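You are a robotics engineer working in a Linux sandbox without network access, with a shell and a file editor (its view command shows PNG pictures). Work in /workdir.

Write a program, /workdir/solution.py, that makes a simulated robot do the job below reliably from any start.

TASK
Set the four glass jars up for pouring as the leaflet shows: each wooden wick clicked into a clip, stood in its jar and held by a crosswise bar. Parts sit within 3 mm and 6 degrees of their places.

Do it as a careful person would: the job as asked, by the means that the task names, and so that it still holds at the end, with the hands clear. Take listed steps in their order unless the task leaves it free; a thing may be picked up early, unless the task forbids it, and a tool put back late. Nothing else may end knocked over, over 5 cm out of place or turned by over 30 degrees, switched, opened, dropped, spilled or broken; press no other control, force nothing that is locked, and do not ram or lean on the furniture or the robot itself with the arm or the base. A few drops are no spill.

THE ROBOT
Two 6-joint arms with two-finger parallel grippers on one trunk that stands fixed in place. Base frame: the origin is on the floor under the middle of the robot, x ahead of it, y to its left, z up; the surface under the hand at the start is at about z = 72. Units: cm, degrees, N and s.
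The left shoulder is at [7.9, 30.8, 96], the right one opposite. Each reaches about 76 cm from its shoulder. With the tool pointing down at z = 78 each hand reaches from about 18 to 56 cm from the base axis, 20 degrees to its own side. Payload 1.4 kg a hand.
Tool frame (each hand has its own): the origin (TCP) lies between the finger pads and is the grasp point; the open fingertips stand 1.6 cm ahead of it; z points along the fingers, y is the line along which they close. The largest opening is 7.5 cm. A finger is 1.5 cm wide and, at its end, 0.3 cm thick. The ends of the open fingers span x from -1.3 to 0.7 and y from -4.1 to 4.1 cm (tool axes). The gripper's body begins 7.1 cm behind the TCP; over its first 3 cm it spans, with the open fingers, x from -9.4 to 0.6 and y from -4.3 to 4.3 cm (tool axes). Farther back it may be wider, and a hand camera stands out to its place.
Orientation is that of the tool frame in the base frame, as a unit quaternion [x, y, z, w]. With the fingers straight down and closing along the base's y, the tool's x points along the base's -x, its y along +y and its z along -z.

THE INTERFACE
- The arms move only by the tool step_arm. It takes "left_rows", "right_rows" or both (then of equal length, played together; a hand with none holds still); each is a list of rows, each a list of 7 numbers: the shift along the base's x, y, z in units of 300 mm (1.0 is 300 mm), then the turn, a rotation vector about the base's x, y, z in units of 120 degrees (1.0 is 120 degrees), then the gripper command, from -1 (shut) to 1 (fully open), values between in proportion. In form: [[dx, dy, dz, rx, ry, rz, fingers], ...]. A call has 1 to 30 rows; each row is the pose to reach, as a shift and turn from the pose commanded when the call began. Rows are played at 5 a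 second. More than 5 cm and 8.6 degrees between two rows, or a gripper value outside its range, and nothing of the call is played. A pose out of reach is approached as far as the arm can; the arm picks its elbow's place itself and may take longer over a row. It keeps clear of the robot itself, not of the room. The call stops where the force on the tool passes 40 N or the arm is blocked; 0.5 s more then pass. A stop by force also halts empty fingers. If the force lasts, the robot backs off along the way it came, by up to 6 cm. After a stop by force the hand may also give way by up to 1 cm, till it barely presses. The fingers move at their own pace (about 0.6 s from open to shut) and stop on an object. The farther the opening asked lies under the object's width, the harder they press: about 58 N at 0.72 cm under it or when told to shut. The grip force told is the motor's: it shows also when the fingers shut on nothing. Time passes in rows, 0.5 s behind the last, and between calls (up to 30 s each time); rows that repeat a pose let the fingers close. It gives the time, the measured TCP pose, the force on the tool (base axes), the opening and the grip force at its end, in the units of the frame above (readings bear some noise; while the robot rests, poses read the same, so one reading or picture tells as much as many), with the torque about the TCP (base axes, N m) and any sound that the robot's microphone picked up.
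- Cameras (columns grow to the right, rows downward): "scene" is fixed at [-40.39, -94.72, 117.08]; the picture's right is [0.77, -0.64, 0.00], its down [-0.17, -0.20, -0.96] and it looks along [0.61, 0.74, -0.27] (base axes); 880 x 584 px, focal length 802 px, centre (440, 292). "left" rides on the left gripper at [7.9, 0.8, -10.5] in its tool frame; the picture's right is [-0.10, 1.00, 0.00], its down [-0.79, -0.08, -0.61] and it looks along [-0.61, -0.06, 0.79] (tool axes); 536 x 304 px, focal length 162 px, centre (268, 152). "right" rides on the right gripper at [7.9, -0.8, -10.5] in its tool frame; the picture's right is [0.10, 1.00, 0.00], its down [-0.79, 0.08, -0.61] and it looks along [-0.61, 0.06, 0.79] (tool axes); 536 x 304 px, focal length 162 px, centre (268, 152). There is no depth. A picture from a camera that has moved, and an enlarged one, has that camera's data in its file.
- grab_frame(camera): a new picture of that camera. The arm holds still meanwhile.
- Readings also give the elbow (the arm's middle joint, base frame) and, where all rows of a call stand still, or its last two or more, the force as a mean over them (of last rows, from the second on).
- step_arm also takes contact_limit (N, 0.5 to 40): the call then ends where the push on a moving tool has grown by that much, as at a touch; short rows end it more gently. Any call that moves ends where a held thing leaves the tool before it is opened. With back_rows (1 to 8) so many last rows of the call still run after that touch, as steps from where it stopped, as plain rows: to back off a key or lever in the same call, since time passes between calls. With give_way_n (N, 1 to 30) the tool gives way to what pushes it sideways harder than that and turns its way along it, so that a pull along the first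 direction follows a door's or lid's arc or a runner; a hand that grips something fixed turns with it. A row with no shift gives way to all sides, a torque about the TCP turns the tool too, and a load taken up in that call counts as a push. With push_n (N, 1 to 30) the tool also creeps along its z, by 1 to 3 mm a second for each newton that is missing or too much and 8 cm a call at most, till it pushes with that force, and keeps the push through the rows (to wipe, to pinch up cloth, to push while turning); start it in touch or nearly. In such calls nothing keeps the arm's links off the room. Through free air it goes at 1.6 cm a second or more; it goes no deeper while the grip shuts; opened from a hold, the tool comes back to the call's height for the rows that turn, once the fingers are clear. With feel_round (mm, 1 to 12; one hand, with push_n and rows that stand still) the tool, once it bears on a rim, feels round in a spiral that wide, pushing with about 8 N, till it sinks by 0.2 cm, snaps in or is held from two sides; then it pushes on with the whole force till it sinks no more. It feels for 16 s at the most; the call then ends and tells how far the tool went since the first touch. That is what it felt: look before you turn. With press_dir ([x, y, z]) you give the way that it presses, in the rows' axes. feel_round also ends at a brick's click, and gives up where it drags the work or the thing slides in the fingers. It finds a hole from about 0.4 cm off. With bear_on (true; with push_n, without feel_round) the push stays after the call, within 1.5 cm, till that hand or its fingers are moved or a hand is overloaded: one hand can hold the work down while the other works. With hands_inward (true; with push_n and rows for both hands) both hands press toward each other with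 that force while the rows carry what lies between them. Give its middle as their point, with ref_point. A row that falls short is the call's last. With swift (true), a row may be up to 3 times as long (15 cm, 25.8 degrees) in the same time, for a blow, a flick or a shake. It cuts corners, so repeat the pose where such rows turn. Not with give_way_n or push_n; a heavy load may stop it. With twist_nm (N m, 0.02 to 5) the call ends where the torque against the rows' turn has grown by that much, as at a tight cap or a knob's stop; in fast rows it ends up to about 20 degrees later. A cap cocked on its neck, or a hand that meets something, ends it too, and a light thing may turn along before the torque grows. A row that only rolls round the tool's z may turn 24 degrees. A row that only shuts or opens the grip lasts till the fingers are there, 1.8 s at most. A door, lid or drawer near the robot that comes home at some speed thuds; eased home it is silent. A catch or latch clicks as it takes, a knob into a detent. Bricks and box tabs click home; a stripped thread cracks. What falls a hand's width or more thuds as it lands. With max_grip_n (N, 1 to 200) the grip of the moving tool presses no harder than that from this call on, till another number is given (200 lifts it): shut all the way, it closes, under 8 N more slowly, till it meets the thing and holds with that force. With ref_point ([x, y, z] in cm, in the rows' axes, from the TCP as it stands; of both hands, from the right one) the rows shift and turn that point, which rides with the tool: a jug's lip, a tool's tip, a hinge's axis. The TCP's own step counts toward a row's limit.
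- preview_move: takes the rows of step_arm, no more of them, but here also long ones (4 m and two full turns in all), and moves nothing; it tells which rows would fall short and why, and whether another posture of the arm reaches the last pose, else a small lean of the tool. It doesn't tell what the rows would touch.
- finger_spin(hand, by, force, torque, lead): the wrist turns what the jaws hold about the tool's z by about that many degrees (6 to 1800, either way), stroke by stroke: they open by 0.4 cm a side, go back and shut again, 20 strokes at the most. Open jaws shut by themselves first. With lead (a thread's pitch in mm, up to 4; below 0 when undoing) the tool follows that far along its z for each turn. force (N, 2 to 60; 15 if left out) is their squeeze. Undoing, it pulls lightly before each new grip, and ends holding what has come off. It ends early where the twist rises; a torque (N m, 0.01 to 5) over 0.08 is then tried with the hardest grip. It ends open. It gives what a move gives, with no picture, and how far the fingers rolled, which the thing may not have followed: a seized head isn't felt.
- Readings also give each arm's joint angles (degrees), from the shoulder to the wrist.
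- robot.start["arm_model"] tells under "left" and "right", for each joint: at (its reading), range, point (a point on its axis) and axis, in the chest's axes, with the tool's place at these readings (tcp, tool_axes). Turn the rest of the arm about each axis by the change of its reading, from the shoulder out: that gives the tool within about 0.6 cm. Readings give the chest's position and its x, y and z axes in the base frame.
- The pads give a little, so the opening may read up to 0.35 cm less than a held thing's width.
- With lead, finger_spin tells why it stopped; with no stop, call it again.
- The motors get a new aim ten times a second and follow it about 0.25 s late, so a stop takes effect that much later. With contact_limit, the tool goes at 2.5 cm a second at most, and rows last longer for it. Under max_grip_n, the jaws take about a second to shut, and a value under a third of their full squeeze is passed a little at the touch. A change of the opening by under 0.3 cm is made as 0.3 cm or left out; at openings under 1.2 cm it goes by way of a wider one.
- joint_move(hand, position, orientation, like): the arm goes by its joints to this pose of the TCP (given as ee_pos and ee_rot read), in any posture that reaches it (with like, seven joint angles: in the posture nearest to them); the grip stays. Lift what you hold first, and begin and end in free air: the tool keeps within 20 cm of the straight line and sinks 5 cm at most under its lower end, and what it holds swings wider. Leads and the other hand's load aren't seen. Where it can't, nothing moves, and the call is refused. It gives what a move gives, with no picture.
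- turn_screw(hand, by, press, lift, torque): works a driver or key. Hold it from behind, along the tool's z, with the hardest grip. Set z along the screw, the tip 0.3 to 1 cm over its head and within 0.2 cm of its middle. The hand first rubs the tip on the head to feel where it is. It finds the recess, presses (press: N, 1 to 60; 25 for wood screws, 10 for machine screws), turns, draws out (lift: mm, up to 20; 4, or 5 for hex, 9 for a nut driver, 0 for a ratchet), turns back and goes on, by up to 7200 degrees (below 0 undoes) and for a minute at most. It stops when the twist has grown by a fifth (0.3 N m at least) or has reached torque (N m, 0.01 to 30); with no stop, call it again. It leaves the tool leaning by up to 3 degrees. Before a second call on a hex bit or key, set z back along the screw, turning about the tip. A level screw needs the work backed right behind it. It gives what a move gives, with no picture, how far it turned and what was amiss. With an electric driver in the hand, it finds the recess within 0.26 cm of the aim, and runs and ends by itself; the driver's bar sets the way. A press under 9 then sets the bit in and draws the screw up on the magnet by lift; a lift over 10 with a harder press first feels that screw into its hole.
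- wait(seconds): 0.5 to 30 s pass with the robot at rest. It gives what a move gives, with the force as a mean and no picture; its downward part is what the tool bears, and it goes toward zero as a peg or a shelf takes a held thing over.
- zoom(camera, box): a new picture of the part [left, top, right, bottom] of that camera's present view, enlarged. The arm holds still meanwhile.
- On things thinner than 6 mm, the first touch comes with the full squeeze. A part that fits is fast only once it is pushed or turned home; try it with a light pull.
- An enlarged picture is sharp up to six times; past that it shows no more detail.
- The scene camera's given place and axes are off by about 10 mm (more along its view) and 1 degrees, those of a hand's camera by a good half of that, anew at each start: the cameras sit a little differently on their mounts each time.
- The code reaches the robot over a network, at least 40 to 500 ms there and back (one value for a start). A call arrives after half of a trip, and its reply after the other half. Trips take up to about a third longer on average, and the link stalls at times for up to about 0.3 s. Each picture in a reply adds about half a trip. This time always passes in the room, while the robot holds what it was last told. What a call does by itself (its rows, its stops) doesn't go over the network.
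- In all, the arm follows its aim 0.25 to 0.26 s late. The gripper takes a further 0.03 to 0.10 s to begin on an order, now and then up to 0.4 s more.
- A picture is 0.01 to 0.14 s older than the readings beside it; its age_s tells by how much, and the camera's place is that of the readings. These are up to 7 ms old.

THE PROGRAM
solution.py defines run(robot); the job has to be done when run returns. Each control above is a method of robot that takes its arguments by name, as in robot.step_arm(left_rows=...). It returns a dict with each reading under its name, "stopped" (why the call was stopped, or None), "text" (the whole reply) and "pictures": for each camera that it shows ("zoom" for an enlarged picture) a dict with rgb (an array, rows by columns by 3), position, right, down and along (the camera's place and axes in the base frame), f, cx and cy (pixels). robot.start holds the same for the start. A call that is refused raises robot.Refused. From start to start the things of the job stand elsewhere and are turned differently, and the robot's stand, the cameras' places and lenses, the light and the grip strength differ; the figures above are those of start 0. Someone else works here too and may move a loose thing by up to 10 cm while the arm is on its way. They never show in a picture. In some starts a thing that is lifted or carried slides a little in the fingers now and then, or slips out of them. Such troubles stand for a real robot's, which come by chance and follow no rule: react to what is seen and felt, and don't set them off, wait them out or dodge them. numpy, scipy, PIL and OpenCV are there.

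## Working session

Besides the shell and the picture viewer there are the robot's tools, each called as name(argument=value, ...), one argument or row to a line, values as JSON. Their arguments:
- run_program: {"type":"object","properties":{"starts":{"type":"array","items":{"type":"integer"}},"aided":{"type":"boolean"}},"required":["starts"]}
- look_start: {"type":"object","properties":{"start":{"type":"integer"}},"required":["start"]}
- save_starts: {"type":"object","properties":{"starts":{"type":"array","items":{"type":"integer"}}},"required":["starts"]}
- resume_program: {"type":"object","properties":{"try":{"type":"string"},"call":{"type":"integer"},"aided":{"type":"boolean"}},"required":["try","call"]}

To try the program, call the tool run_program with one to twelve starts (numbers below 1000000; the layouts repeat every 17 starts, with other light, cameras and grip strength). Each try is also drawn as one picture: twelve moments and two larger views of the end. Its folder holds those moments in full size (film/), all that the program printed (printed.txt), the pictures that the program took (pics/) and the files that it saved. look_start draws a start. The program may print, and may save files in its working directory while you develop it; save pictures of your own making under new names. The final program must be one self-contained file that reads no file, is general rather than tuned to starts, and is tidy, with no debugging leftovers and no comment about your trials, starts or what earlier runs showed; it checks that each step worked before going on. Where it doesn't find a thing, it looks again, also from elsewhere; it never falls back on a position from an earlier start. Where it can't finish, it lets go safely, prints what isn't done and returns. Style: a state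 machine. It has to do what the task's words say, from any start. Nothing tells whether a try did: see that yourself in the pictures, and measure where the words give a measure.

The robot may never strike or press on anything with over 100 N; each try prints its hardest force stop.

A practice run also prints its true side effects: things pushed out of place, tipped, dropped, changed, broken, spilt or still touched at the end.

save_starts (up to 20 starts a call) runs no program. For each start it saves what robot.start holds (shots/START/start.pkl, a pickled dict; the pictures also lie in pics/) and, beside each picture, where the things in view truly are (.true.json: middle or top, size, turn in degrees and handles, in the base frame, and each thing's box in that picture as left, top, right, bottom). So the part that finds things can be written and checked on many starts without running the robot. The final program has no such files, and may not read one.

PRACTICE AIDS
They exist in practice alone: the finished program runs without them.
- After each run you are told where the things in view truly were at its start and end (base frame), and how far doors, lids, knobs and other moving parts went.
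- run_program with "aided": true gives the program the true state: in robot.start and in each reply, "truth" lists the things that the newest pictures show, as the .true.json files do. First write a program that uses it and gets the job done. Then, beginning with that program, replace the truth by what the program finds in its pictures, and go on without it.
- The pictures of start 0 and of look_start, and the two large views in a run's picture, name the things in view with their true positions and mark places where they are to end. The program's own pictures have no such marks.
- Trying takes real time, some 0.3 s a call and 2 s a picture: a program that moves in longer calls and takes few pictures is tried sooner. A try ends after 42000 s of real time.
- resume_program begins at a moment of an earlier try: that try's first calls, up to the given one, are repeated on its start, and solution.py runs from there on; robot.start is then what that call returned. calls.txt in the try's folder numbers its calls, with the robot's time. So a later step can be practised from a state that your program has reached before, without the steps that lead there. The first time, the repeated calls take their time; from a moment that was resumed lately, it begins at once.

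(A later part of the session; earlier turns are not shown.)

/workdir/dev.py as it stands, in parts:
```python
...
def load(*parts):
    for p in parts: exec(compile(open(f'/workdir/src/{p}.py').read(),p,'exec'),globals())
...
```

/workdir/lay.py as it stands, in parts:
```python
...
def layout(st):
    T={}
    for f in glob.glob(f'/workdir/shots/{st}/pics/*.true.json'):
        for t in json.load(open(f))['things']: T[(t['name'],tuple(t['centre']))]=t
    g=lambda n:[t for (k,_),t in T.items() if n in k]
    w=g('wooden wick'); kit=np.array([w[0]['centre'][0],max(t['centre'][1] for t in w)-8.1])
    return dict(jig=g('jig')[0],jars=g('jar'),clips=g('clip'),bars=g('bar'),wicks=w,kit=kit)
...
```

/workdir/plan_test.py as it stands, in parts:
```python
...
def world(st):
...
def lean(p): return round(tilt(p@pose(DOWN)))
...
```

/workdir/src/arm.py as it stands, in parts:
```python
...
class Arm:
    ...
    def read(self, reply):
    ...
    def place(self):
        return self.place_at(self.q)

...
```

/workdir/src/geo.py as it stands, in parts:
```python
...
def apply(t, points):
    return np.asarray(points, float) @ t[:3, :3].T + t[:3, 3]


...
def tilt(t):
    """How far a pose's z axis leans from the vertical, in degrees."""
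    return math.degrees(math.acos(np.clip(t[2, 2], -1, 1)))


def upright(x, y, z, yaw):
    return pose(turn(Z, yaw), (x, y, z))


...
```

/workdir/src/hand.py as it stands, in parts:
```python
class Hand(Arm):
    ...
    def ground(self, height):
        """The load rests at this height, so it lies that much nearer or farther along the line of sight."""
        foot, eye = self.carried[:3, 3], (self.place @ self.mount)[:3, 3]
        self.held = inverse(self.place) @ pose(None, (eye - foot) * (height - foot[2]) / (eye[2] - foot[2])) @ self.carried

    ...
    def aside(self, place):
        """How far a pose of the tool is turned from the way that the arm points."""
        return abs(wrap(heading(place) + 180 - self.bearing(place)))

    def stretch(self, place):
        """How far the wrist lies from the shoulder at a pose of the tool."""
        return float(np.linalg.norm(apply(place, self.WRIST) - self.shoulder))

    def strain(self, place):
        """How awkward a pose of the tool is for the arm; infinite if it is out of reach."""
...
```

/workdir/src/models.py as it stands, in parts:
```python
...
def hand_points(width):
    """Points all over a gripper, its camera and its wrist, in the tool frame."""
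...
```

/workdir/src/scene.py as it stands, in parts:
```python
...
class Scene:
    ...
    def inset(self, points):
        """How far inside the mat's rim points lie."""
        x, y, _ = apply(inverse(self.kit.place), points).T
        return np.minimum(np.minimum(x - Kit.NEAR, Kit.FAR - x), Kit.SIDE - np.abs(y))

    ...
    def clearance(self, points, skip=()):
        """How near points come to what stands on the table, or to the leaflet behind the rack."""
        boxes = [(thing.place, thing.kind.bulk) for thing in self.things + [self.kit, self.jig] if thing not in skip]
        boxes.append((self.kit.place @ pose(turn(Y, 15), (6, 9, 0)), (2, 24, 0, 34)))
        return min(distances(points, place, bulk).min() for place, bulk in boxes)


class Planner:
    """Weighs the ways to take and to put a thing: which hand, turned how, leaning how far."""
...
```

```bash
cd /workdir && cat src/sight.py src/dbg.py
```

```text
class Sight:
    """Finds the things with the hands' cameras and keeps the scene and the hands' poses true."""
    GOOD = 0.52
    RESTS = {BAR: [pose(turn(X, roll), (0, y, z)) for roll, y, z in
                   ((22, 0, 0.4), (-22, 0, 0.4), (90, 0.8, 1.1), (-90, -0.8, 1.1), (180, 0, 1.6))],
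             CLIP: [pose(turn(axis, side * 25), (0, 0, 0.4)) for axis in (X, Y) for side in (-1, 1)]}

    def __init__(self, scene):
        self.scene = scene

    def look(self, hand, points=None, margin=1.0):
        """A picture without the hand's load."""
        return hand.look(points, margin, [apply(hand.carried, hand.load.kind.shape.corners)] if hand.load else [])

    def shape_of(self, kind, place):
        """What shows of a thing at this pose."""
        scene = self.scene
        if kind is JIG:
            return Jig([thing.pocket for thing in scene.things if thing.kind is JAR and thing.pocket is not None])
        if kind is JAR and distances(apply(place, [Z]), scene.jig.place, JIG.bulk)[0] == 0:
            return Jig.JAR
        return kind.shape

    def discover(self, hand, kind, guess, half):
        """Search widely for the jig or the mat. Gives its pose, or None."""
        view = self.look(hand)
        shape = self.shape_of(kind, guess)
        fits = candidates(view, shape, guess, (3, 3, 1.5, 4, 4, 5), half, range(-48, 49, 4) if kind is JIG else range(-24, 25, 4), 14, 0.7)
        for fit in fits if kind is KIT else ():
            grid = np.mgrid[Kit.NEAR + 1:-2:1.0, 1 - Kit.SIDE:Kit.SIDE:1.0, MAT:1].reshape(3, -1).T
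            pixels = view.project(apply(fit.place, grid))
            tones = sample(view.tone, pixels[view.shows(pixels)])
            fit.score *= min(1.0, 0.35 + np.sum(tones[:, 2] > tones[:, 0]) / max(len(tones), 100))
        fit = best(fits)
        show('discover', view, (shape, fit.place))  #D
        note('discover', kind.name, fit.score, fit.count, pz(fit.place), np.sort([f.score for f in fits])[-4:])  #D
        return hand.level(fit.place, TABLE) if fit.score > 0.6 and tilt(fit.place) < 9 else None

    def anchor(self, hand, base, half=0.0):
        """Mend the hand's pose by the jig or the mat. False if too little of it is seen."""
        view, shape = self.look(hand, base.corners, 1.5), self.shape_of(base.kind, base.place)
        fit = locate(view, shape, base.place, base.kind.spread, half, (-4, 0, 4))
        if fit.score < 0.62:
            fit = best([fit] + candidates(view, shape, base.place, base.kind.spread, 3.5, (-6, -3, 0, 3, 6), 8, 0.4))
        place = base.place @ inverse(fit.place) @ hand.place
        show('anchor', view, (shape, fit.place))  #D
        note('anchor', hand.side, base.kind.name, fit.score, fit.count, deg(gap(hand.place, place)), 'sd', deg(np.sqrt(np.diag(fit.scatter))) if fit.count else None)  #D
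        if fit.score < self.GOOD or np.linalg.norm(gap(hand.place, place) / np.repeat([5, 0.16], 3)) > 1:
            return False
        hand.mend(place)
        return True

    def rest(self, view, kind, fit):
        """Try whether a thing that fits badly lies tilted or on its side."""
        flat, bar = upright(*fit.place[:2, 3], TABLE, heading(fit.place)), max(fit.score + 0.06, 0.62)
        for rest in self.RESTS.get(kind, ()) if fit.score < 0.7 else ():
            other = best(candidates(view, kind.shape, flat @ rest, kind.spread, 1.2, (-8, 0, 8), 2))
            if other.score > bar:
                fit, bar = other, other.score
        return fit

    def flatten(self, view, shape, fit, height):
        """A small thing's tilt and distance show poorly: have it stand flat at this height if that fits as well."""
        if tilt(fit.place) > 8 or abs(fit.place[2, 3] - height) > 0.6:
            return fit
        flat = upright(*fit.place[:2, 3], height, heading(fit.place))
        level = track([view], shape, flat, (1, 1, 0.02, 0.5, 0.5, 5), (4, 2, 2), fit.place)
        return level if level.score > fit.score - 0.05 else fit

    def find(self, hand, thing, half=0.4):
        """See a thing again, within half of where it was. False if it is not there."""
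        kind, view = thing.kind, self.look(hand, thing.corners, 0.5 + half)
        shape = self.shape_of(kind, thing.place)
        fit = locate(view, shape, thing.place, kind.spread, half, (0,) if kind is JAR else (-5, 0, 5))
        if thing.pocket is None and half > 1:
            fit = self.rest(view, kind, fit)
        if kind in (CLIP, STALK):
            seat = None if thing.pocket is None else self.scene.seat(kind, thing.pocket)
            fit = self.flatten(view, shape, fit, self.scene.ground(fit.place[:3, 3]) if seat is None else seat[2, 3])
        show('find ' + kind.name, view, (shape, fit.place))  #D
        note('find', kind.name, fit.score, fit.count, deg(gap(thing.place, fit.place)), 'at', pz(fit.place))  #D
        if fit.score > self.GOOD:
            thing.place = fit.place
        return fit.score > self.GOOD

    def see_load(self, hand):
        """See how the load sits in the fingers. False if it is not seen there."""
        kind = hand.load.kind
        view = hand.look(apply(hand.carried, kind.shape.corners), 1.2)
        shape, guess = self.shape_of(kind, hand.carried), hand.place @ hand.squared()
        spread = (0.15, 0.1, 0.15, 0.7, 1.0, 0.7) if kind in (WICK, STALK) else (0.4, 0.15, 0.4, 1.5, 3, 1.5)
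        fit = track([view], shape, guess, spread, (10, 6, 3, 2), hand.carried, hand.place)
        if fit.score < 0.62:
            starts = [hand.place @ moved(hand.squared(), (x, 0, z, 0, 0, 0)) for x in (-0.5, 0, 0.5) for z in (-0.5, 0, 0.5, 1)]
            starts += [hand.place @ pose(turn(Y, angle)) @ hand.squared() for angle in (-12, -8, -4, 4, 8, 12)]
            other = best([track([view], shape, start, spread, (10, 6, 3, 2), None, hand.place) for start in starts])
            fit = other if other.score > fit.score + 0.04 else fit
        show('load', view, (shape, fit.place))  #D
        note('load', kind.name, fit.score, fit.count, deg(gap(hand.carried, fit.place)), 'in hand', deg(gap(hand.square, inverse(hand.place) @ fit.place)), 'width', hand.width)  #D
        if fit.score > 0.45:
            hand.held = inverse(hand.place) @ fit.place
        return fit.score > 0.45

    def survey(self, hand, centre):
        """(picture, middle, half size) for each quarter of the table round a point, and for the whole."""
        parts = [(centre + (x, y, 0), (7, 10)) for x in (-6, 6) for y in (-9, 9)] + [(centre, (14, 20))]
        shots = [(self.look(hand, middle + rectangle(-x, x, -y, y, 0), 2.8), middle, (x, y)) for middle, (x, y) in parts]
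        for shot in shots:  #D
            show('survey', shot[0])  #D
        note('survey centre', centre)  #D
        return shots

    def spot(self, shots, kind, rest, yaws):
        """Fits of things of one kind that lie in one way; rest is their pose on the ground."""
        rough, fits, views = [], [], [shot[0] for shot in shots]
        for view, middle, half in shots:
            guess = upright(*middle[:2], TABLE + MAT / 2, 0) @ rest
            cell = 1.2 * max(kind.shape.cell, 1.2 / float(view.scale(apply(guess, kind.shape.middle))))
            rough += sweep(view, kind.shape, guess, half, yaws, cell, 8)
        for start in sorted(rough, key=lambda fit: -fit.score)[:24]:
            middle, corners = apply(start.place, kind.shape.middle), apply(start.place, kind.shape.corners)
            if any(np.linalg.norm(middle - apply(f.place, kind.shape.middle)) < 2 and f.score > 0.68 for f in fits):
                continue
            view = max(views, key=lambda v: v.shows(v.project(corners)).mean() + v.f / 1e4)
            fit = track([view], kind.shape, start.place, kind.spread, (7, 4, 2))
            fit = polish(view, kind.shape, fit, start.place, kind.spread)
            if fit.score > 0.4:
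                fit = self.rest(view, kind, fit)
                fits.append(self.flatten(view, kind.shape, fit, self.scene.ground(middle)) if kind is CLIP else fit)
        return fits

    def scan(self, hand, centre, kinds):
        """Note all things of these kinds that lie round a point."""
        shots = self.survey(hand, centre)
        for kind in kinds:
            yaws = {JAR: (0,), BAR: range(0, 180, 6)}.get(kind, range(0, 180, 15))
            found = []
            for fit in sorted(self.spot(shots, kind, np.eye(4), yaws), key=lambda fit: -fit.score):
                if fit.score > 0.56 and all(apart(fit.place, other.place) > 1.8 for other in found):
                    found.append(fit)
                    self.note(kind, fit.place)
            note('scan', kind.name, [(round(float(f.score), 2), pz(f.place).round(1).tolist()) for f in found])  #D
            show('scan', shots[4][0], *[(kind.shape, f.place) for f in found])  #D

    def note(self, kind, place):
        """Enter a thing into the scene, unless it is known."""
        middle = apply(place, kind.shape.middle)[None]
        for thing in self.scene.things:
            if distances(middle, thing.place, thing.kind.bulk)[0] < 0.7 and (thing.kind is not JAR or kind is JAR):
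                if thing.kind is kind and not thing.done:
                    thing.place = place
                return
        self.scene.things.append(Thing(kind, place))

import pickle
np.set_printoptions(precision=2,suppress=True,linewidth=200)
class DBG:
    n=0; calls=0; robot=None; f=None; clock=0
def deg(g): return np.r_[g[:3],np.degrees(g[3:])]
def pz(t): return np.r_[t[:3,3],np.degrees(np.cross(Z,t[:3,2])[:2]),heading(t)]
def note(*a):
    if DBG.f is None: DBG.f=open('dbg.txt','w')
    print('[%d c%d]'%(DBG.n,DBG.calls),*[round(float(x),2) if isinstance(x,(float,np.floating)) else x for x in a],file=DBG.f,flush=True)
def pack(view): return dict(rgb=view.rgb,eye=view.eye,f=view.f,centre=view.centre,hidden=view.hidden,told=view.told)
def show(name,view,*items,keep=True):
    DBG.n+=1; im=view.rgb[:,:,::-1].copy()
    for (shape,place),col in zip(items,[(0,255,0),(255,255,0),(0,255,255),(255,0,255)]*9):
        for u in traces(view,shape,place)[1]: cv2.circle(im,tuple(int(round(x*16)) for x in u),8,col,-1,cv2.LINE_AA,4)
    cv2.putText(im,'%d %s'%(DBG.n,name),(4,298),0,0.5,(0,255,255),1)
    cv2.imwrite('d%03d.jpg'%DBG.n,im,[1,90])
    if keep:
        d=pack(view); d['rgb']=cv2.imencode('.png',view.rgb)[1]; d['hidden']=cv2.imencode('.png',view.hidden)[1]
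        with open('views.pkl','ab') as f: pickle.dump((DBG.n,name,d,[(type(s).__name__,p) for s,p in items]),f)
class Spy:
    def __init__(s,robot): s.r=robot; s.start=robot.start; s.Refused=robot.Refused; s.calls=0; s.truth=robot.start.get('truth')
    def __getattr__(s,name):
        def call(**k):
            o=getattr(s.r,name)(**k); s.calls+=1; DBG.clock=o.get('clock',DBG.clock); DBG.calls=s.calls
            if o.get('truth'): s.truth=o['truth']
            odd=[l[:200] for l in o['text'].split('\n') if l.strip() and not l.startswith(('clock','left_','right_','chest','left joints','right joints'))]
            if o['stopped'] or (odd and name not in ('zoom','grab_frame')) or [l for l in odd if 'sound' in l or 'hear' in l]: note('REPLY',name,o['stopped'],odd,[k for k in o if not k.startswith(('clock','left_','right_','chest','text','stopped','pictures','truth'))])
            return o
        return call
```

```bash
cd /workdir && cat src/job.py
```

```text
class Job:
    """The state machine. Each state is a method that gives the next state."""
    STEPS = ((JAR, (3, 2, 1, 0)), (STALK, (0, 1, 2, 3)), (BAR, (0, 1, 2, 3)))

    def __init__(self, robot):
        self.robot = robot
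        self.left, self.right = self.hands = Hand(robot, "left"), Hand(robot, "right")
        self.scene = Scene()
        self.sight, self.planner = Sight(self.scene), Planner(self.scene, self.hands)
        self.hand = self.thing = self.grasp = self.kind = self.pocket = self.target = None
        self.troubles = 0

    def run(self):
        state = self.begin
        while state:
            note('==', state.__name__, DBG.clock)  #D
            try:
                state = state()
            except Trouble as trouble:
                note('TROUBLE', str(trouble))  #D
                print(trouble)
                self.troubles += 1
                state = self.recover

    # Moving about

    def travel(self, hand, goal, opening=None, skip=()):
        """Go to a pose over whatever stands in the way."""
        for other in self.hands:
            if other is not hand and apart(other.place, self.parking(other)) > 8:
                self.cross(other, self.parking(other), None, ())
        self.cross(hand, goal, opening, skip)

    def cross(self, hand, goal, opening, skip):
        start, points = hand.place, hand_points(max(hand.width, opening or 0))
        if hand.load:
            points = np.vstack([points, apply(hand.held, hull_points(hand.load.kind))])
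        speed, skip = 14 if hand.load else 24, [hand.load, *skip]
        for height in min(start[2, 3], goal[2, 3]) + np.arange(0, 24, 1.5):
            ways = [raised(end, max(height - end[2, 3], 0)) for end in (start, goal)]
            turning = gap(*ways)
            clouds = [apply(moved(ways[0], turning * s), points) for s in np.linspace(0, 1, 4 + int(apart(*ways) / 1.5))]
            if min(min(self.scene.clearance(cloud, skip), cloud[:, 2].min() - TABLE - 2) for cloud in clouds[1:-1]) > 1.0:
                break
        note('travel', hand.side, pz(goal @ pose(DOWN)), 'height', height, 'q', np.degrees(hand.solve(goal)[0]).round())  #D
        goals = [way for way, end in zip(ways, (start, goal)) if way[2, 3] > end[2, 3] + 0.3]
        hand.go(*goals, goal, speed=speed, opening=opening)

    def parking(self, hand):
        return pose(tool_axes(), (28, 1.08 * hand.shoulder[1], TABLE + 26))

    def overlook(self, centre, hands=None, distance=34.0):
        """Bring a hand's camera over a point. Gives that hand."""
        options = []
        for hand in hands or self.hands:
            for yaw in (0, hand.bearing(pose(None, centre))):
                for lean in (0, 10, 20, 30):
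                    axes = tool_axes(yaw, lean)
                    place = pose(axes, centre - axes @ (distance * unit((-0.25, 0, 1)) + hand.mount[:3, 3]))
                    options.append((hand.strain(place) + lean / 15 + abs(yaw) / 60 + 100 * bool(hand.load), hand, place))
        cost, hand, place = min(options, key=lambda option: option[0])
        if math.isinf(cost):
            raise Trouble("no hand can look there")
        self.travel(hand, place, None if hand.load else Arm.FULL)
        return hand

    def steer(self, point, target, within, measure, landing=False, rounds=4):
        """Look and trim in turn, till a point of the tool is over the target. Gives what is left."""
        for attempt in range(rounds + 1):
            measure()
            error = np.linalg.norm(self.hand.miss(point(), target(), landing))
            note('steer', error, self.hand.miss(point(), target(), landing))  #D
            if error < within * (1 + 0.2 * attempt) or attempt == rounds:
                return error
            self.hand.trim(point(), target(), 0.8 * within, landing)

    def foot(self):
        return self.hand.held[:3, 3]

    def settle(self, seat, within, measure):
        """Land the load on its seat, and again till it stands close enough. False if it does not go down."""
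        hand = self.hand
        for attempt in range(5):
            self.steer(self.foot, lambda: seat[:3, 3], 0.7 * within, measure, True, 2)
            hand.land(self.foot(), seat[2, 3])
            measure()
            self.see_load()
            error = gap(seat, hand.carried)
            if error[2] > 0.5:
                return False
            hand.ground(seat[2, 3])
            note('landed', deg(error), 'grounded', gap(seat, hand.carried)[:2], hand.force)  #D
            if apart(seat, hand.carried) < within * (1 + 0.15 * attempt) or attempt == 4:
                return True
            hand.go(hand.bringing(raised(seat, 0.45)), speed=3, free=False)

    def anchor(self, base, half=0.0):
        if not self.sight.anchor(self.hand, base, half):
            raise Trouble(f"the {base.kind.name} is not seen where it was")

    def see(self, thing, half=0.4):
        if not self.sight.find(self.hand, thing, half):
            self.scene.things.remove(thing)
            raise Trouble(f"a {thing.kind.name} is not where it was")

    def see_load(self):
        if not self.sight.see_load(self.hand):
            raise Trouble(f"the {self.thing.kind.name} is not seen in the hand")

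    def let_go(self):
        hand, thing = self.hand, self.thing
        hand.relax()
        hand.grip(thing.kind.width + min(thing.kind.opening - thing.kind.width, 1.2 if thing.kind is JAR else 9), 5)
        thing.place, hand.load = hand.carried, None
        self.scene.things.append(thing)
        hand.go(raised(hand.place, thing.kind.hover), speed=7)

    def press(self):
        """Push the held wick down ever harder. True once it snaps."""
        hand, foot, q = self.hand, self.hand.held[:3, 3], self.hand.q
        for force in (8, 12, 16, 20, 24, 28):
            hand.bear(q, foot, [force - 2, force, force])
            if snapped := "snap" in hand.heard:
                break
        note('pressed', force, snapped, hand.force, np.degrees(hand.q - q))  #D
        hand.bear(q, foot, [0.6 * force, 0.3 * force, 0])
        snapped = snapped or "snap" in hand.heard
        hand.relax()
        return snapped

    # States

    def begin(self):
        """Calibrate the cameras; find the jig, the mat and the wicks."""
        scene, sight = self.scene, self.sight
        for hand, y in ((self.left, 30), (self.right, -17)):
            hand.go(pose(tool_axes(), (33, y, TABLE + 28)), speed=24)
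            hand.calibrate()
        found = {}
        for hand, kind, guess in ((self.left, JIG, upright(45, 18, TABLE, -90)), (self.right, KIT, upright(50, -15, TABLE, 0))):
            found[kind] = sight.discover(hand, kind, guess, (18, 22))
        scene.jig, scene.kit = Thing(JIG, found[JIG]), Thing(KIT, found[KIT])
        scene.things += [Thing(WICK, scene.kit.place @ shift(0, y, MAT)) for y in Kit.SLOTS]
        centre = apply(scene.kit.place, (-11.5, 0, 0))
        self.hand = self.overlook(centre, [self.right])
        self.anchor(scene.kit, 3)
        view = self.hand.look()
        fit = locate(view, JIG.shape, scene.jig.place, JIG.spread, 3.5, (-6, -3, 0, 3, 6))
        show('tie', view, (JIG.shape, fit.place)); note('tie', fit.score, deg(gap(scene.jig.place, fit.place)))  #D
        if fit.score > 0.6:
            place = upright(*fit.place[:2, 3], TABLE, heading(fit.place))
            between = moved(place, gap(place, scene.jig.place) / 2)
            change = between @ inverse(place)
            self.left.mend(between @ inverse(scene.jig.place) @ self.left.place)
            self.right.mend(change @ self.right.place)
            scene.jig.place = between
            scene.move_base(scene.kit, change @ scene.kit.place)
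        sight.scan(self.hand, centre, (BAR, CLIP))
        return self.choose

    def choose(self):
        """Take the leaflet's next step that is not done yet, and the easiest thing for it."""
        scene = self.scene
        todo = [(kind, pocket) for kind, order in self.STEPS for pocket in order if not scene.seated(kind, pocket)]
        if not todo:
            return self.finish
        self.kind, self.pocket = todo[0]
        things, clips = scene.loose(self.kind), [clip for clip in scene.loose(CLIP) if tilt(clip.place) < 4]
        if self.kind is STALK and not things:
            things = scene.loose(WICK)
        if not things:
            return self.search
        cost, self.hand, self.thing, self.grasp = self.planner.fetching(things, self.pocket, clips)
        if math.isinf(cost) and self.kind is STALK:
            cost, self.hand, self.thing, self.grasp = self.planner.fetching(scene.loose(CLIP), self.pocket)
        if math.isinf(cost):
            return self.search
        note('chosen', self.pocket, self.hand.side, self.thing.kind.name, cost, pz(self.thing.place), 'lean', tilt(self.grasp @ pose(DOWN)))  #D
        return self.pull if self.thing.kind is WICK else self.fetch

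    def search(self):
        scene = self.scene
        self.searches = getattr(self, 'searches', 0) + 1
        if self.searches > 5:
            return self.finish
        if self.kind is JAR:
            centre, kinds = apply(scene.jig.place, (-8, 0, 0)) + (0, 22, 0), (JAR,)
        else:
            centre, kinds = apply(scene.kit.place, (-11.5, 0, 0)), (BAR, CLIP)
        self.hand = self.overlook(centre, None, 36)
        self.anchor(scene.base_near(pose(None, centre)), 3)
        self.sight.scan(self.hand, centre, kinds)
        return self.choose

    def fetch(self):
        """Take a thing that stands free."""
        hand, thing, kind, scene = self.hand, self.thing, self.thing.kind, self.scene
        self.travel(hand, raised(thing.place @ self.grasp, kind.hover), kind.opening)
        anchored = self.sight.anchor(hand, scene.base_near(thing.place), 2.5) if kind is not JAR else False
        self.see(thing, 2.5)
        if kind is JAR:
            thing.place = hand.level(thing.place, TABLE + 0.4)
        if np.linalg.norm(gap(hand.place, raised(thing.place @ self.grasp, kind.hover)) / np.repeat([0.4, 0.04], 3)) > 1:
            hand.go(raised(thing.place @ self.grasp, kind.hover), speed=10)
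            self.see(thing, 0.8)
        hand.go(thing.place @ self.grasp)
        point = apply(inverse(self.grasp), kind.hold * Z)
        self.steer(lambda: point, lambda: apply(thing.place, kind.hold * Z), 0.15 if kind is STALK else 0.2, lambda: self.see(thing))
        note('grasp error', deg(gap(thing.place @ self.grasp, hand.place)))  #D
        hand.held = inverse(hand.place) @ thing.place
        hand.grip(0, 6, max_grip_n=kind.force)
        self.take()
        hand.go(raised(hand.place, 2.5), speed=5)
        self.see_load()
        return self.deliver

    def take(self):
        """The fingers have shut on the thing, which now lies square between them."""
        hand, thing = self.hand, self.thing
        if abs(hand.width - thing.kind.width) > 0.7:
            raise Trouble(f"the fingers did not shut on the {thing.kind.name}")
        hand.square = inverse(self.grasp)
        hand.held = hand.squared()
        hand.load, thing.pocket = thing, None
        self.scene.things.remove(thing)

    def pull(self):
        """Draw a wick out of the rack, square to its slot."""
        hand, wick, kit = self.hand, self.thing, self.scene.kit
        goal = wick.place @ self.grasp
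        self.travel(hand, raised(goal, WICK.hover), WICK.opening)
        self.anchor(kit, 2.5)
        hand.go(raised(goal, WICK.hover - 0.6), speed=8)
        self.anchor(kit)
        hand.go(goal)
        self.anchor(kit)
        if np.linalg.norm(gap(hand.place, goal)[3:]) > math.radians(1.0):
            hand.go(goal)
        point = apply(inverse(self.grasp), 2 * Z)
        self.steer(lambda: point, lambda: apply(wick.place, 2 * Z), 0.1, lambda: self.anchor(kit))
        note('grasp error', deg(gap(goal, hand.place)))  #D
        hand.held = inverse(hand.place) @ wick.place
        hand.grip(0, 5, max_grip_n=WICK.force)
        self.take()
        hand.go(raised(hand.place, 4.5), speed=4, free=False)
        self.anchor(kit)
        self.see_load()
        return self.click

    def click(self):
        """Push the wick into a clip till it snaps."""
        hand, scene = self.hand, self.scene
        clips = [clip for clip in scene.loose(CLIP) if tilt(clip.place) < 4]
        cost, place, clip = self.planner.clicking(hand, self.thing, inverse(hand.held), clips)
        if math.isinf(cost):
            raise Trouble("no clip lies ready")
        clip.place = place

        def over(height):
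            return hand.bringing(raised(upright(*clip.place[:3, 3], heading(clip.place)), Clip.BASE + height))

        def along_slit():
            across = clip.place[:2, 1]
            aim = apply(clip.place, 0.35 * Z)
            return aim + np.r_[across * (across @ hand.miss(self.foot(), aim, True)), 0]

        self.travel(hand, over(3.4))
        self.anchor(scene.kit, 2.5)
        self.see(clip, 2.5)
        self.see_load()
        for attempt in range(5):
            hand.go(over(1.9))
            self.steer(self.foot, lambda: clip.place[:3, 3], 0.12, lambda: self.see(clip))
            hand.go(over(0.85), speed=3, free=False)
            self.steer(self.foot, along_slit, 0.09, lambda: self.see(clip), True, 2)
            hand.land(self.foot(), clip.place[2, 3] + Clip.REST)
            self.see(clip)
            sunk = hand.carried[2, 3] < clip.place[2, 3] + 0.6
            note('slit', apply(inverse(clip.place), hand.carried[:3, 3]))  #D
            if sunk:
                hand.ground(clip.place[2, 3] + Clip.REST)
            offset = apply(inverse(clip.place), hand.carried[:3, 3])
            note('slit grounded', offset)  #D
            if sunk and abs(offset[0]) < 0.13 + 0.02 * attempt and abs(offset[1]) < 0.15 and self.press():
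                break
        else:
            hand.go(over(3.4))
            clip.failures += 1
            raise Trouble("the wick did not click")
        scene.things.remove(clip)
        self.thing.kind = STALK
        hand.held, hand.square = (place @ shift(0, 0, -Clip.BASE) for place in (hand.held, hand.square))
        hand.go(raised(hand.place, 2.5), speed=5)
        self.see_load()
        return self.deliver

    def deliver(self):
        """Decide whether this hand takes its load to the pocket or sets it down for the other."""
        hand, thing, grasp = self.hand, self.thing, inverse(self.hand.held)
        cost, self.target = (math.inf, None) if thing.kind is CLIP else self.planner.seating(hand, thing, grasp, self.pocket)
        note('seating', cost)  #D
        if cost < Planner.RELAY + 0.5:
            return self.install
        other, spot = self.planner.relaying(hand, thing, grasp, self.pocket)
        note('relaying', other)  #D
        if cost < other + Planner.RELAY:
            return self.install
        if spot is None:
            raise Trouble(f"there is no place for the {thing.kind.name}")
        self.target = spot
        return self.set_down

    def set_down(self):
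        hand, thing, base = self.hand, self.thing, self.scene.base_near(self.target)
        self.travel(hand, hand.bringing(raised(self.target, 2.5)))
        self.anchor(base, 2.5)
        self.see_load()
        hand.go(hand.bringing(raised(self.target, 0.5)))
        if not self.settle(self.target, 0.7, lambda: self.anchor(base)):
            raise Trouble(f"the {thing.kind.name} does not come down on the table")
        self.let_go()
        self.see(thing, 1.2)
        return self.choose

    def install(self):
        """Put the load in its place at the pocket."""
        hand, thing, kind, jig, seat = self.hand, self.thing, self.thing.kind, self.scene.jig, self.target

        def over(height):
            return hand.bringing(raised(seat, height))

        def measure():
            self.anchor(jig)

        self.travel(hand, over(kind.entry + 1.5), skip=[t for t in self.scene.things if t.pocket == self.pocket and kind is BAR])
        self.anchor(jig, 2.5)
        self.see_load()
        hand.go(over(kind.entry + 0.6))
        if kind is JAR:
            self.steer(self.foot, lambda: apply(seat, (kind.entry - 0.1) * Z), 0.07, measure, True)
            hand.land(self.foot(), seat[2, 3] + kind.entry - 0.4, 1.0)
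            note('entered', deg(gap(seat, hand.carried)))  #D
            hand.go(over(-0.25), speed=2.5, free=False)
            measure()
            self.see_load()
            note('seated', deg(gap(seat, hand.carried)), hand.force)  #D
            down = hand.carried[2, 3] < seat[2, 3] + 0.4
        elif kind is STALK:
            self.steer(self.foot, lambda: seat[:3, 3], 0.4, measure)
            hand.go(over(0.6))
            down = self.settle(seat, 0.11, measure)
        else:
            stalk = self.scene.seated(STALK, self.pocket)
            self.steer(self.foot, lambda: apply(stalk.place, Stalk.HEIGHT * Z), 0.13, measure)
            hand.go(over(1.2), speed=3, free=False)
            self.steer(self.foot, lambda: seat[:3, 3], 0.1, measure)
            hand.go(over(0.4), speed=3, free=False)
            down = self.settle(seat, 0.2, measure)
        if not down:
            hand.go(over(kind.entry + 1.5), speed=4)
            raise Trouble(f"the {kind.name} does not go down to its place")
        thing.pocket = self.pocket
        self.let_go()
        return self.inspect

    def inspect(self):
        """See that the thing sits at its place."""
        thing = self.thing
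        self.anchor(self.scene.jig)
        self.see(thing, 0.6)
        error = gap(self.scene.seat(thing.kind, self.pocket), thing.place)
        askew = 0 if thing.kind is JAR else wrap(heading(thing.place) - heading(self.scene.jig.place) - 90, 180)
        note('RESULT', thing.kind.name, self.pocket, error[:3], tilt(thing.place), askew)  #D
        thing.done = np.linalg.norm(error[:3]) < 0.25 and tilt(thing.place) < 4 and abs(askew) < 4
        if not thing.done:
            raise Trouble(f"the {thing.kind.name} does not sit right")
        return self.choose

    def recover(self):
        return self.finish

    def finish(self):
        print("finished")
        return None


def run(robot):
    robot = Spy(robot)  #D
    Job(robot).run()
```

```bash
cd /workdir && cat plan_test.py dev.py dm.py dz.py scan_test.py; ls; ls runs
```

```text
import sys,time
from dev import *
from lay import layout
class Rb: pass
def world(st):
    l=layout(st); r=Rb(); r.start=pickle.load(open(f'shots/{st}/start.pkl','rb'))
    hands=[Hand(r,'left'),Hand(r,'right')]; sc=Scene()
    sc.kit=Thing(KIT,upright(*l['kit'],72,0)); j=l['jig']; sc.jig=Thing(JIG,upright(*j['centre'][:2],72,wrap(j['yaw']+90,180)-90))
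    for t in l['jars']: sc.things.append(Thing(JAR,upright(*t['centre'][:2],72.4,0)))
    for y in Kit.SLOTS: sc.things.append(Thing(WICK,sc.kit.place@shift(0,y,MAT)))
    for k,n in ((CLIP,'clips'),(BAR,'bars')):
        for t in l[n]:
            p=upright(*t['centre'][:2],sc.ground(np.array(t['centre'])),t['yaw'])
            if t['tilt']>60: p=p@BAR.falls[0]
            elif t['tilt']>15: p=upright(*t['centre'][:2],72,t['yaw'])@k.slants[0]
            elif t['tilt']>3: p[2,3]=72.4
            if t['tilt']>3 and t['tilt']<=15 and k is BAR: p[2,3]=72.75
            sc.things.append(Thing(k,p))
    return sc,hands
def lean(p): return round(tilt(p@pose(DOWN)))
if __name__=='__main__':
  for st in [int(a) for a in sys.argv[1:]] or range(17):
    sc,hands=world(st); P=Planner(sc,hands); out=[]; t0=time.time()
    for kind,order in ((JAR,(3,2,1,0)),(STALK,(0,1,2,3)),(BAR,(0,1,2,3))):
        for k in order:
            for rep in range(4):
                things=sc.loose(kind) or sc.loose(WICK)
                c,h,th,g=P.fetching(things,k)
                if h is None:
                    c,h,th,g=P.fetching(sc.loose(CLIP),k)
                    if h is None: out.append('FAIL'); break
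                    sc.things.remove(th); c2,p=P.relaying(h,th,g,k); sc.things.append(th); th.place=p; out.append('TIDY%.1f/%.1f'%(c,c2)); continue
                s='%s%s%d:%.1f'%(h.side[0].upper(),th.kind.name[0],lean(th.place@g.tool),[x for x,y in P.grasps(h,th) if y is g][0])
                sc.things.remove(th)
                if th.kind is WICK:
                    c2,p,clip=P.clicking(h,th,g,sc.ready_clips()); sc.things.remove(clip); th.kind=STALK; s+='c%.1f'%c2
                c3,p=P.seating(h,th,g,k)
                c4,p4=(9,None) if c3<3.5 else P.relaying(h,th,g,k)
                sc.things.append(th)
                if c3<c4+3: th.place=p; th.done=True; th.pocket=k; out.append(s+'>%.1f'%c3); break
                p=p4
                if p is None: out.append(s+' NOSPOT'); break
                if g.release is not None: s+='ROLL q%s'%np.degrees(h.solve(p@g.tool)[0]).round(); p=p@inverse(g.release)
                th.place=p; loc=inverse(sc.kit.place)@p; out.append(s+'~%.1f(%d,%d,%d)'%(c4,loc[0,3],loc[1,3],wrap(heading(loc),180)))
            else: out.append('LOOP')
        out.append('\n    ')
    print(st,'%.0fs'%(time.time()-t0),' '.join(out).rstrip())
import pickle,json,glob,os,sys
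def load(*parts):
    for p in parts: exec(compile(open(f'/workdir/src/{p}.py').read(),p,'exec'),globals())
load('geo','arm','view','shape')
np.set_printoptions(precision=2,suppress=True,linewidth=200)
def pic(path):
    p=json.load(open(path+'.json')); p['rgb']=cv2.imread(path+'.png')[:,:,::-1].copy(); return p
def draw(view,shape,place,im=None,k=2,col=(0,255,0)):
    if im is None: im=cv2.resize(view.rgb[:,:,::-1],None,fx=k,fy=k,interpolation=cv2.INTER_CUBIC)
    _,px,_=traces(view,shape,place)
    for u in px: cv2.circle(im,tuple(int(round(x*16)) for x in (u+.5)*k-.5),14,col,-1,cv2.LINE_AA,4)
    return im
def tile(ims,cols,name='m'):
    h=max(i.shape[0] for i in ims);w=max(i.shape[1] for i in ims)
    ims=[np.pad(i,((0,h-i.shape[0]),(0,w-i.shape[1]),(0,0))) for i in ims]
    while len(ims)%cols: ims.append(np.zeros_like(ims[0]))
    cv2.imwrite(f'/workdir/v/{name}.jpg',np.vstack([np.hstack(ims[i:i+cols]) for i in range(0,len(ims),cols)]),[1,92])
def deg(g): return np.r_[g[:3],np.degrees(g[3:])]
def shapefit(make,p0,items,spread=(2,2,2,5,5,5),rounds=5,reach=3,sp=None):
    """items: list of [views,place]; joint fit of shape parameters and places"""
    from scipy.optimize import least_squares
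    p=np.array(p0,float)
    for it in range(rounds):
        sh=make(p); obs=[]
        for i,(views,pl) in enumerate(items):
            pl=items[i][1]=track(views,sh,pl,spread,(reach,2)).place
            for v in views:
                pts,px,n=traces(v,sh,pl)
                idx=np.array([np.abs(sh.points-q).sum(1).argmin() for q in pts])
                off,st=edges_near(v,px,n,reach,0.8)
                w=(st/(st+.03))**2*np.exp(-.5*(off/(reach*.5))**2); b=w.argmax(1); a=np.arange(len(b))
                obs.append((i,v,idx,px+n*off[a,b][:,None],n,np.sqrt(w[a,b])))
        def res(x):
            s=make(x[:len(p)]).points
            if len(s)!=len(sh.points): raise Exception('count')
            return np.concatenate([np.sum((v.project(apply(moved(items[i][1],x[len(p)+6*i:][:6]),s[idx]))-u)*n,1)*w for i,v,idx,u,n,w in obs]+[(x[:len(p)]-p0)*(sp if sp is not None else 3)]+[x[len(p):]*.5])
        o=least_squares(res,np.r_[p,np.zeros(6*len(items))],loss='soft_l1',f_scale=.4,max_nfev=8)
        p=o.x[:len(p)]
        for i in range(len(items)): items[i][1]=moved(items[i][1],o.x[len(p)+6*i:][:6])
    print('rms',np.std(o.fun).round(2),'p',np.round(p,3).tolist())
    return p
load('models','hand','scene')
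def note(*a): pass
def show(*a,**k): pass
def unpack(d):
    v=View(dict(rgb=d['rgb'],right=X,down=Y,along=Z,position=(0,0,0),f=d['f'],cx=d['centre'][0]+.5,cy=d['centre'][1]+.5)); v.eye=d['eye'].copy(); v.hidden=d['hidden'].copy(); return v
def bgr(v,mask=True,k=1):
    im=v.rgb[:,:,::-1].copy()
    if mask: cv2.drawContours(im,cv2.findContours(v.hidden,cv2.RETR_LIST,cv2.CHAIN_APPROX_NONE)[0],-1,(255,0,255),1)
    return im if k==1 else cv2.resize(im,None,fx=k,fy=k,interpolation=cv2.INTER_CUBIC)
def views(run):
    out={}
    with open(sorted(glob.glob(f"/workdir/runs/{run}*"))[0]+'/views.pkl','rb') as f:
        while True:
            try: n,name,d,items=pickle.load(f)
            except EOFError: return out
            d['rgb']=cv2.imdecode(d['rgb'],1); d['hidden']=cv2.imdecode(d['hidden'],0); out[n]=(unpack(d),name,items)
import sys,glob,cv2,numpy as np
# dm.py run first last [cols] : montage of debug pictures
d=glob.glob(f'/workdir/runs/{sys.argv[1]}*')[0]; ns=[]
for a in sys.argv[2].split(','):
    p=[int(x) for x in a.split('-')]; ns+=list(range(p[0],p[-1]+1))
cols=int(sys.argv[3]) if len(sys.argv)>3 else 3
ims=[cv2.imread(f'{d}/d{n:03d}.jpg') for n in ns]; ims=[cv2.resize(i,(536,304)) for i in ims if i is not None]
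while len(ims)%cols: ims.append(np.zeros_like(ims[0]))
cv2.imwrite('/workdir/v/m.jpg',np.vstack([np.hstack(ims[i:i+cols]) for i in range(0,len(ims),cols)]),[1,90])
import sys
from dev import *
# dz.py run list cols k [raw] : enlarged raw debug views
V=views(sys.argv[1]); ns=[]
for a in sys.argv[2].split(','):
    p=[int(x) for x in a.split('-')]; ns+=list(range(p[0],p[-1]+1))
k=float(sys.argv[4]); crop=int(sys.argv[5]) if len(sys.argv)>5 else 0; ims=[]
for n in ns:
    v,name,it=V[n]; im=v.rgb[:,crop:536-crop,::-1]; im=np.clip(im*min(2,200/np.percentile(im,98)),0,255).astype(np.uint8)
    im=cv2.resize(im,None,fx=k,fy=k,interpolation=cv2.INTER_CUBIC); cv2.putText(im,'%d %s'%(n,name),(4,16),0,.5,(0,255,255)); ims.append(im)
tile(ims,int(sys.argv[3]))
from dev import *
import time,re
load('sight')
from dev import *
def pz(t): return np.r_[t[:3,3],np.degrees(np.cross(Z,t[:3,2])[:2]),heading(t)]
def truth(start):
    out={}
    for f in glob.glob(f'shots/{start%17}/pics/*.true.json'):
        for t in json.load(open(f))['things']: out[(t['name'],tuple(t['centre']))]=t
    return list(out.values())
def shots(vs,c): return [(v,m,h) for v,(m,h) in zip(vs,[(c+(x,y,0),(7,10)) for x in (-6,6) for y in (-9,9)]+[(c,(14,20))])]
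for run in sys.argv[1:]:
  for d in sorted(glob.glob(f'runs/{run}*')):
    start=int(d.split('start')[1]); V=views(d[5:]+'/.'[:0]) ; T=truth(start)
    cs=[np.array([float(x) for x in m.split()]) for m in re.findall(r'survey centre \[(.*)\]',open(d+'/dbg.txt').read())]
    sv=[n for n in V if V[n][1]=='survey']
    sc=Scene(); c=cs[0]
    kit=[V[n][2][0][1] for n in V if V[n][1]=='anchor'][0]; sc.kit=Thing(KIT,upright(*kit[:2,3],72,heading(kit))); sc.kit.place[:2,3]=(c+11.5*sc.kit.place[:3,0])[:2]
    S=Sight(sc)
    for i,kind,name,yaws in ((0,BAR,'bar',range(0,180,6)),(0,CLIP,'clip',range(0,180,15)),(1,JAR,'jar',(0,))):
        vs=[V[n][0] for n in sv[5*i:5*i+5]]; t=time.time()
        fits=S.spot(shots(vs,cs[i]),kind,np.eye(4),yaws); P=np.array([x['centre'][:2] for x in T if name in x['name']])
        found=[]
        for f in sorted(fits,key=lambda f:-f.score):
            if all(apart(f.place,o.place)>1.8 for o in found): found.append(f)
        print(start,name,'%.1fs'%(time.time()-t),' '.join('%.2f%s%s'%(f.score,'' if np.linalg.norm(P-apply(f.place,kind.bulk[3]/2*Z)[:2],axis=1).min()<2.2 else 'X','' if tilt(f.place)<12 else '(t%d)'%tilt(f.place)) for f in found))
__pycache__
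an_ident.py
an_ident2.py
an_kin.py
an_kin2.py
an_kin3.py
an_move.py
build.sh
dev.py
dm.py
dz.py
f_fing.py
f_fing2.py
f_fing3.py
f_jar.py
f_jig.py
f_jig2.py
f_parts.py
f_rack.py
lay.py
mont.py
old
pics
plan_test.py
runs
scan_test.py
sheet.py
shots
solution.py
src
start0
t1.py
t2.py
v
002_start1
003_start7
004_start7
005_start11
005_start7
006_start7
007_start7
008_start7
009_start1
011_start0
011_start1
011_start10
011_start12
011_start15
011_start6
012_start7
013_start3
013_start7
014_start0
014_start7
015_start13
016_start13
016_start3
016_start7
017_start0
018_start0
019_start0
019_start12
019_start7
020_start0
020_start12
021_start0
021_start12
021_start3
021_start7
```

```bash
cd /workdir && cat lay.py; python3 - <<'E'
from plan_test import *
l=layout(10)
print(l['kit'])
for n in ('clips','bars'):
    for t in l[n]: print({k:t[k] for k in t if k in('name','centre','yaw','tilt','size','top')})
sc,hands=world(10); P=Planner(sc,hands)
for th in sc.things:
    if tilt(th.place)>10:
        print(th.kind.name, th.place.round(2), sc.inset(th.place[:3,3]))
        for h in hands:
            for g in th.kind.grasps:
                if g.release is not None: continue
                pl=th.place@g.tool; pts=apply(pl,hand_points(g.opening))
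                if h.stretch(pl)<54 and h.aside(pl)<125: print(h.side,lean(pl),round(h.stretch(pl),1),round(h.aside(pl)),'gr',np.min(pts[:,2]-sc.ground(pts)).round(2),'room',sc.clearance(pts,[th]).round(2),'strain',round(h.strain(pl),2))
E
```

```text
from dev import *
def layout(st):
    T={}
    for f in glob.glob(f'/workdir/shots/{st}/pics/*.true.json'):
        for t in json.load(open(f))['things']: T[(t['name'],tuple(t['centre']))]=t
    g=lambda n:[t for (k,_),t in T.items() if n in k]
    w=g('wooden wick'); kit=np.array([w[0]['centre'][0],max(t['centre'][1] for t in w)-8.1])
    return dict(jig=g('jig')[0],jars=g('jar'),clips=g('clip'),bars=g('bar'),wicks=w,kit=kit)
if __name__=='__main__':
    ims=[]
    for st in range(17):
        l=layout(st); im=np.full((230,530,3),255,np.uint8); k=4.6
        P=lambda p:(int((68-p[1])*k),int((68-p[0])*k))
        def box(c,s,yaw,col):
            R=turn(Z,yaw)[:2,:2]; pts=np.array([P(np.array(c[:2])+R@(np.array(s[:2])*d/2)) for d in ((1,1),(1,-1),(-1,-1),(-1,1))]); cv2.polylines(im,[pts],True,col,1,cv2.LINE_AA)
        j=l['jig']; box(j['centre'],j['size'],j['yaw'],(0,100,200))
        for q in (-1.5,-.5,.5,1.5): cv2.circle(im,P(np.array(j['centre'])+turn(Z,j['yaw'])@X*8.2*q),13,(0,100,200))
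        box(l['kit']+(-9,0),(21,22.3),0,(200,100,0))
        for t in l['jars']: cv2.circle(im,P(t['centre']),13,(0,0,200))
        for n,c in (('clips',(0,0,0)),('bars',(0,0,120)),('wicks',(0,150,0))):
            for t in l[n]: box(t['centre'],t['size'],t['yaw'],c if t['tilt']<3 else (255,0,255))
        for y in (30,-30): cv2.circle(im,P((6,y)),int(49*k),(180,180,180)); cv2.circle(im,P((6,y)),int(60*k),(220,220,220))
        cv2.line(im,P((l['kit'][0]-23,70)),P((l['kit'][0]-23,-45)),(150,150,150))
        cv2.putText(im,str(st),(5,15),0,.6,(0,0,0)); cv2.rectangle(im,(0,0),(529,229),(0,0,0)); ims.append(im)
    tile(ims,3)
    S=pickle.load(open('shots/0/start.pkl','rb')); c=Chain(S,'right'); print(np.degrees(c.limits)); print(c.points); 
    for st in range(0,17,2):
        S=pickle.load(open(f'shots/{st}/start.pkl','rb')); print(S['left_ee_pos'],S['right_ee_pos'],S['chest position'])
[ 54.  -24.4]
{'name': 'wick clip', 'centre': [48.0, -16.4, 73.4], 'size': [2.2, 1.8, 1.3], 'yaw': 0.0, 'tilt': 0}
{'name': 'wick clip', 'centre': [48.0, -21.8, 73.4], 'size': [2.2, 1.8, 1.3], 'yaw': 0.0, 'tilt': 0}
{'name': 'wick clip', 'centre': [50.4, -28.2, 73.4], 'size': [2.2, 1.8, 1.3], 'yaw': 146.0, 'tilt': 0}
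{'name': 'wick clip', 'centre': [49.0, -36.6, 73.1], 'size': [2.2, 1.8, 1.3], 'yaw': 82.0, 'tilt': 25}
{'name': 'centring bar', 'centre': [33.6, -13.0, 72.9], 'size': [7.6, 2.2, 1.6], 'yaw': -118.0, 'tilt': 3}
{'name': 'centring bar', 'centre': [39.7, -21.8, 73.6], 'size': [7.6, 2.2, 1.6], 'yaw': 0.0, 'tilt': 0}
{'name': 'centring bar', 'centre': [39.7, -27.2, 73.6], 'size': [7.6, 2.2, 1.6], 'yaw': 0.0, 'tilt': 0}
{'name': 'centring bar', 'centre': [38.9, -37.9, 73.2], 'size': [7.6, 2.2, 1.6], 'yaw': -165.0, 'tilt': 22}
clip [[  0.14  -0.9    0.42  49.  ]
 [  0.99   0.13  -0.06 -36.6 ]
 [  0.     0.42   0.91  72.4 ]
 [  0.     0.     0.     1.  ]] -1.0600000000000023
right 13 53.8 1 gr 0.04 room 0.0 strain inf
right 5 50.5 1 gr 0.12 room 0.09 strain 0.53
right 3 47.1 1 gr 0.15 room 0.0 strain 0.0
right 10 44.0 1 gr 0.07 room 0.0 strain 0.0
bar [[ -0.97   0.24  -0.1   38.9 ]
 [ -0.26  -0.9    0.36 -37.9 ]
 [  0.     0.37   0.93  72.4 ]
 [  0.     0.     0.     1.  ]] -2.3599999999999994
right 22 33.3 28 gr 0.15 room 3.73 strain 0.21
right 25 29.4 32 gr -0.45 room 4.16 strain 1.09
right 29 26.0 35 gr -0.34 room 4.52 strain 2.33
right 35 22.8 39 gr -0.23 room 4.75 strain 3.84
right 41 20.3 42 gr -0.12 room 4.87 strain inf
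```

look_start(
  start=10,
)

```text
clock: 0.0
left_ee_pos: [39.16, 41.83, 94.36]
left_ee_rot: [-0.007, 1.0, 0.006, 0.004]
left_contact_force: [0.1, 0.1, 0.5]
left_ft_torque: [0.04, 0.03, 0.0]
left_width: 7.49
left_grip_force: 0.1
left_joint angles: [-17.3, 26.9, 0.0, 79.5, 73.0, 90.5, -16.6]
left_elbow: [19.29, 34.2, 119.6]
right_ee_pos: [27.69, -31.7, 97.55]
right_ee_rot: [-0.01, 1.0, 0.002, 0.0]
right_contact_force: [0.4, 0.5, -0.3]
right_ft_torque: [0.01, -0.02, 0.01]
right_width: 7.49
right_grip_force: 0.0
right_joint angles: [-3.7, -2.3, 0.0, 107.9, 74.4, 89.8, -4.9]
right_elbow: [6.89, -30.11, 122.42]
chest position: [0.01, -0.0, 96.0]
chest axes: [[1.0, 0.0, 0.0], [0.0, 1.0, 0.0], [0.0, 0.0, 1.0]]
pictures: runs/022_start10/pics/000_scene.png, runs/022_start10/pics/000_right.png, runs/022_start10/pics/000_left.png
```

```bash
cd /workdir && python3 - <<'E'
import cv2,numpy as np
a=cv2.imread('shots/10/pics/000_scene.png'); b=cv2.imread('shots/10/pics/000_right.png')
import json
for t in json.load(open('shots/10/pics/000_scene.true.json'))['things']:
    if t['tilt']>10: print(t)
b=cv2.resize(b,None,fx=1.64,fy=1.64,interpolation=cv2.INTER_CUBIC)
cv2.imwrite('v/m.jpg',np.vstack([a,np.pad(b,((0,0),(0,a.shape[1]-b.shape[1]),(0,0)))]))
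E
```

```text
{'name': 'wick clip', 'centre': [49.0, -36.6, 73.1], 'size': [2.2, 1.8, 1.3], 'yaw': 82.0, 'tilt': 25, 'foot_top_z': [72.0, 74.2], 'box': [612, 389, 629, 406]}
{'name': 'centring bar', 'centre': [38.9, -37.9, 73.2], 'size': [7.6, 2.2, 1.6], 'yaw': -165.0, 'tilt': 22, 'foot_top_z': [72.0, 74.3], 'box': [565, 405, 606, 449]}
```

View /workdir/v/m.jpg

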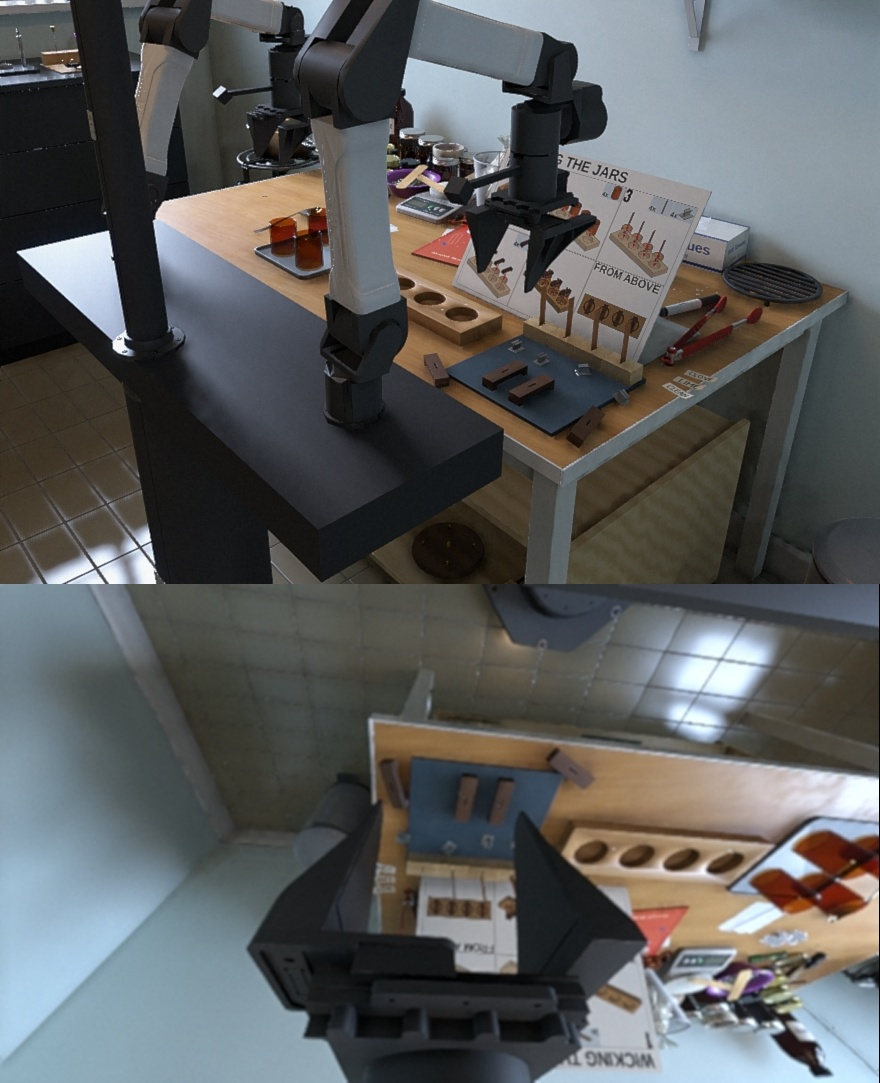

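```bash
cd /workdir && python3 - <<'E'
s=open('plan_test.py').read()
s=s.replace("p=upright(*t['centre'][:2],72,t['yaw'])@k.slants[0]","p=min((upright(*t['centre'][:2],72,t['yaw'])@s for s in k.slants),key=lambda p:sc.inset(apply(p,Z)))")
open('plan_test.py','w').write(s)
E
python3 plan_test.py 10
```

```text
10 11s Lj28:0.2>0.0 Lj20:0.1>0.0 Lj20:0.0>0.0 Lj20:0.0>0.0 
     Rw20:0.0c1.2~0.3(-19,22,30) Lc20:0.0>0.0 Rw20:0.0c1.5~0.3(-19,22,30) Lc20:0.0>0.0 Rw28:0.2c1.9>0.4 TIDY4.3/1.9 Rw20:0.0c1.5>0.0 
     Rb12:0.2~0.3(-18,23,60) Lb20:0.0>0.0 Rb12:0.3~0.3(-18,23,60) Lb20:0.0>0.0 Rb29:0.0>1.3 FAIL
```

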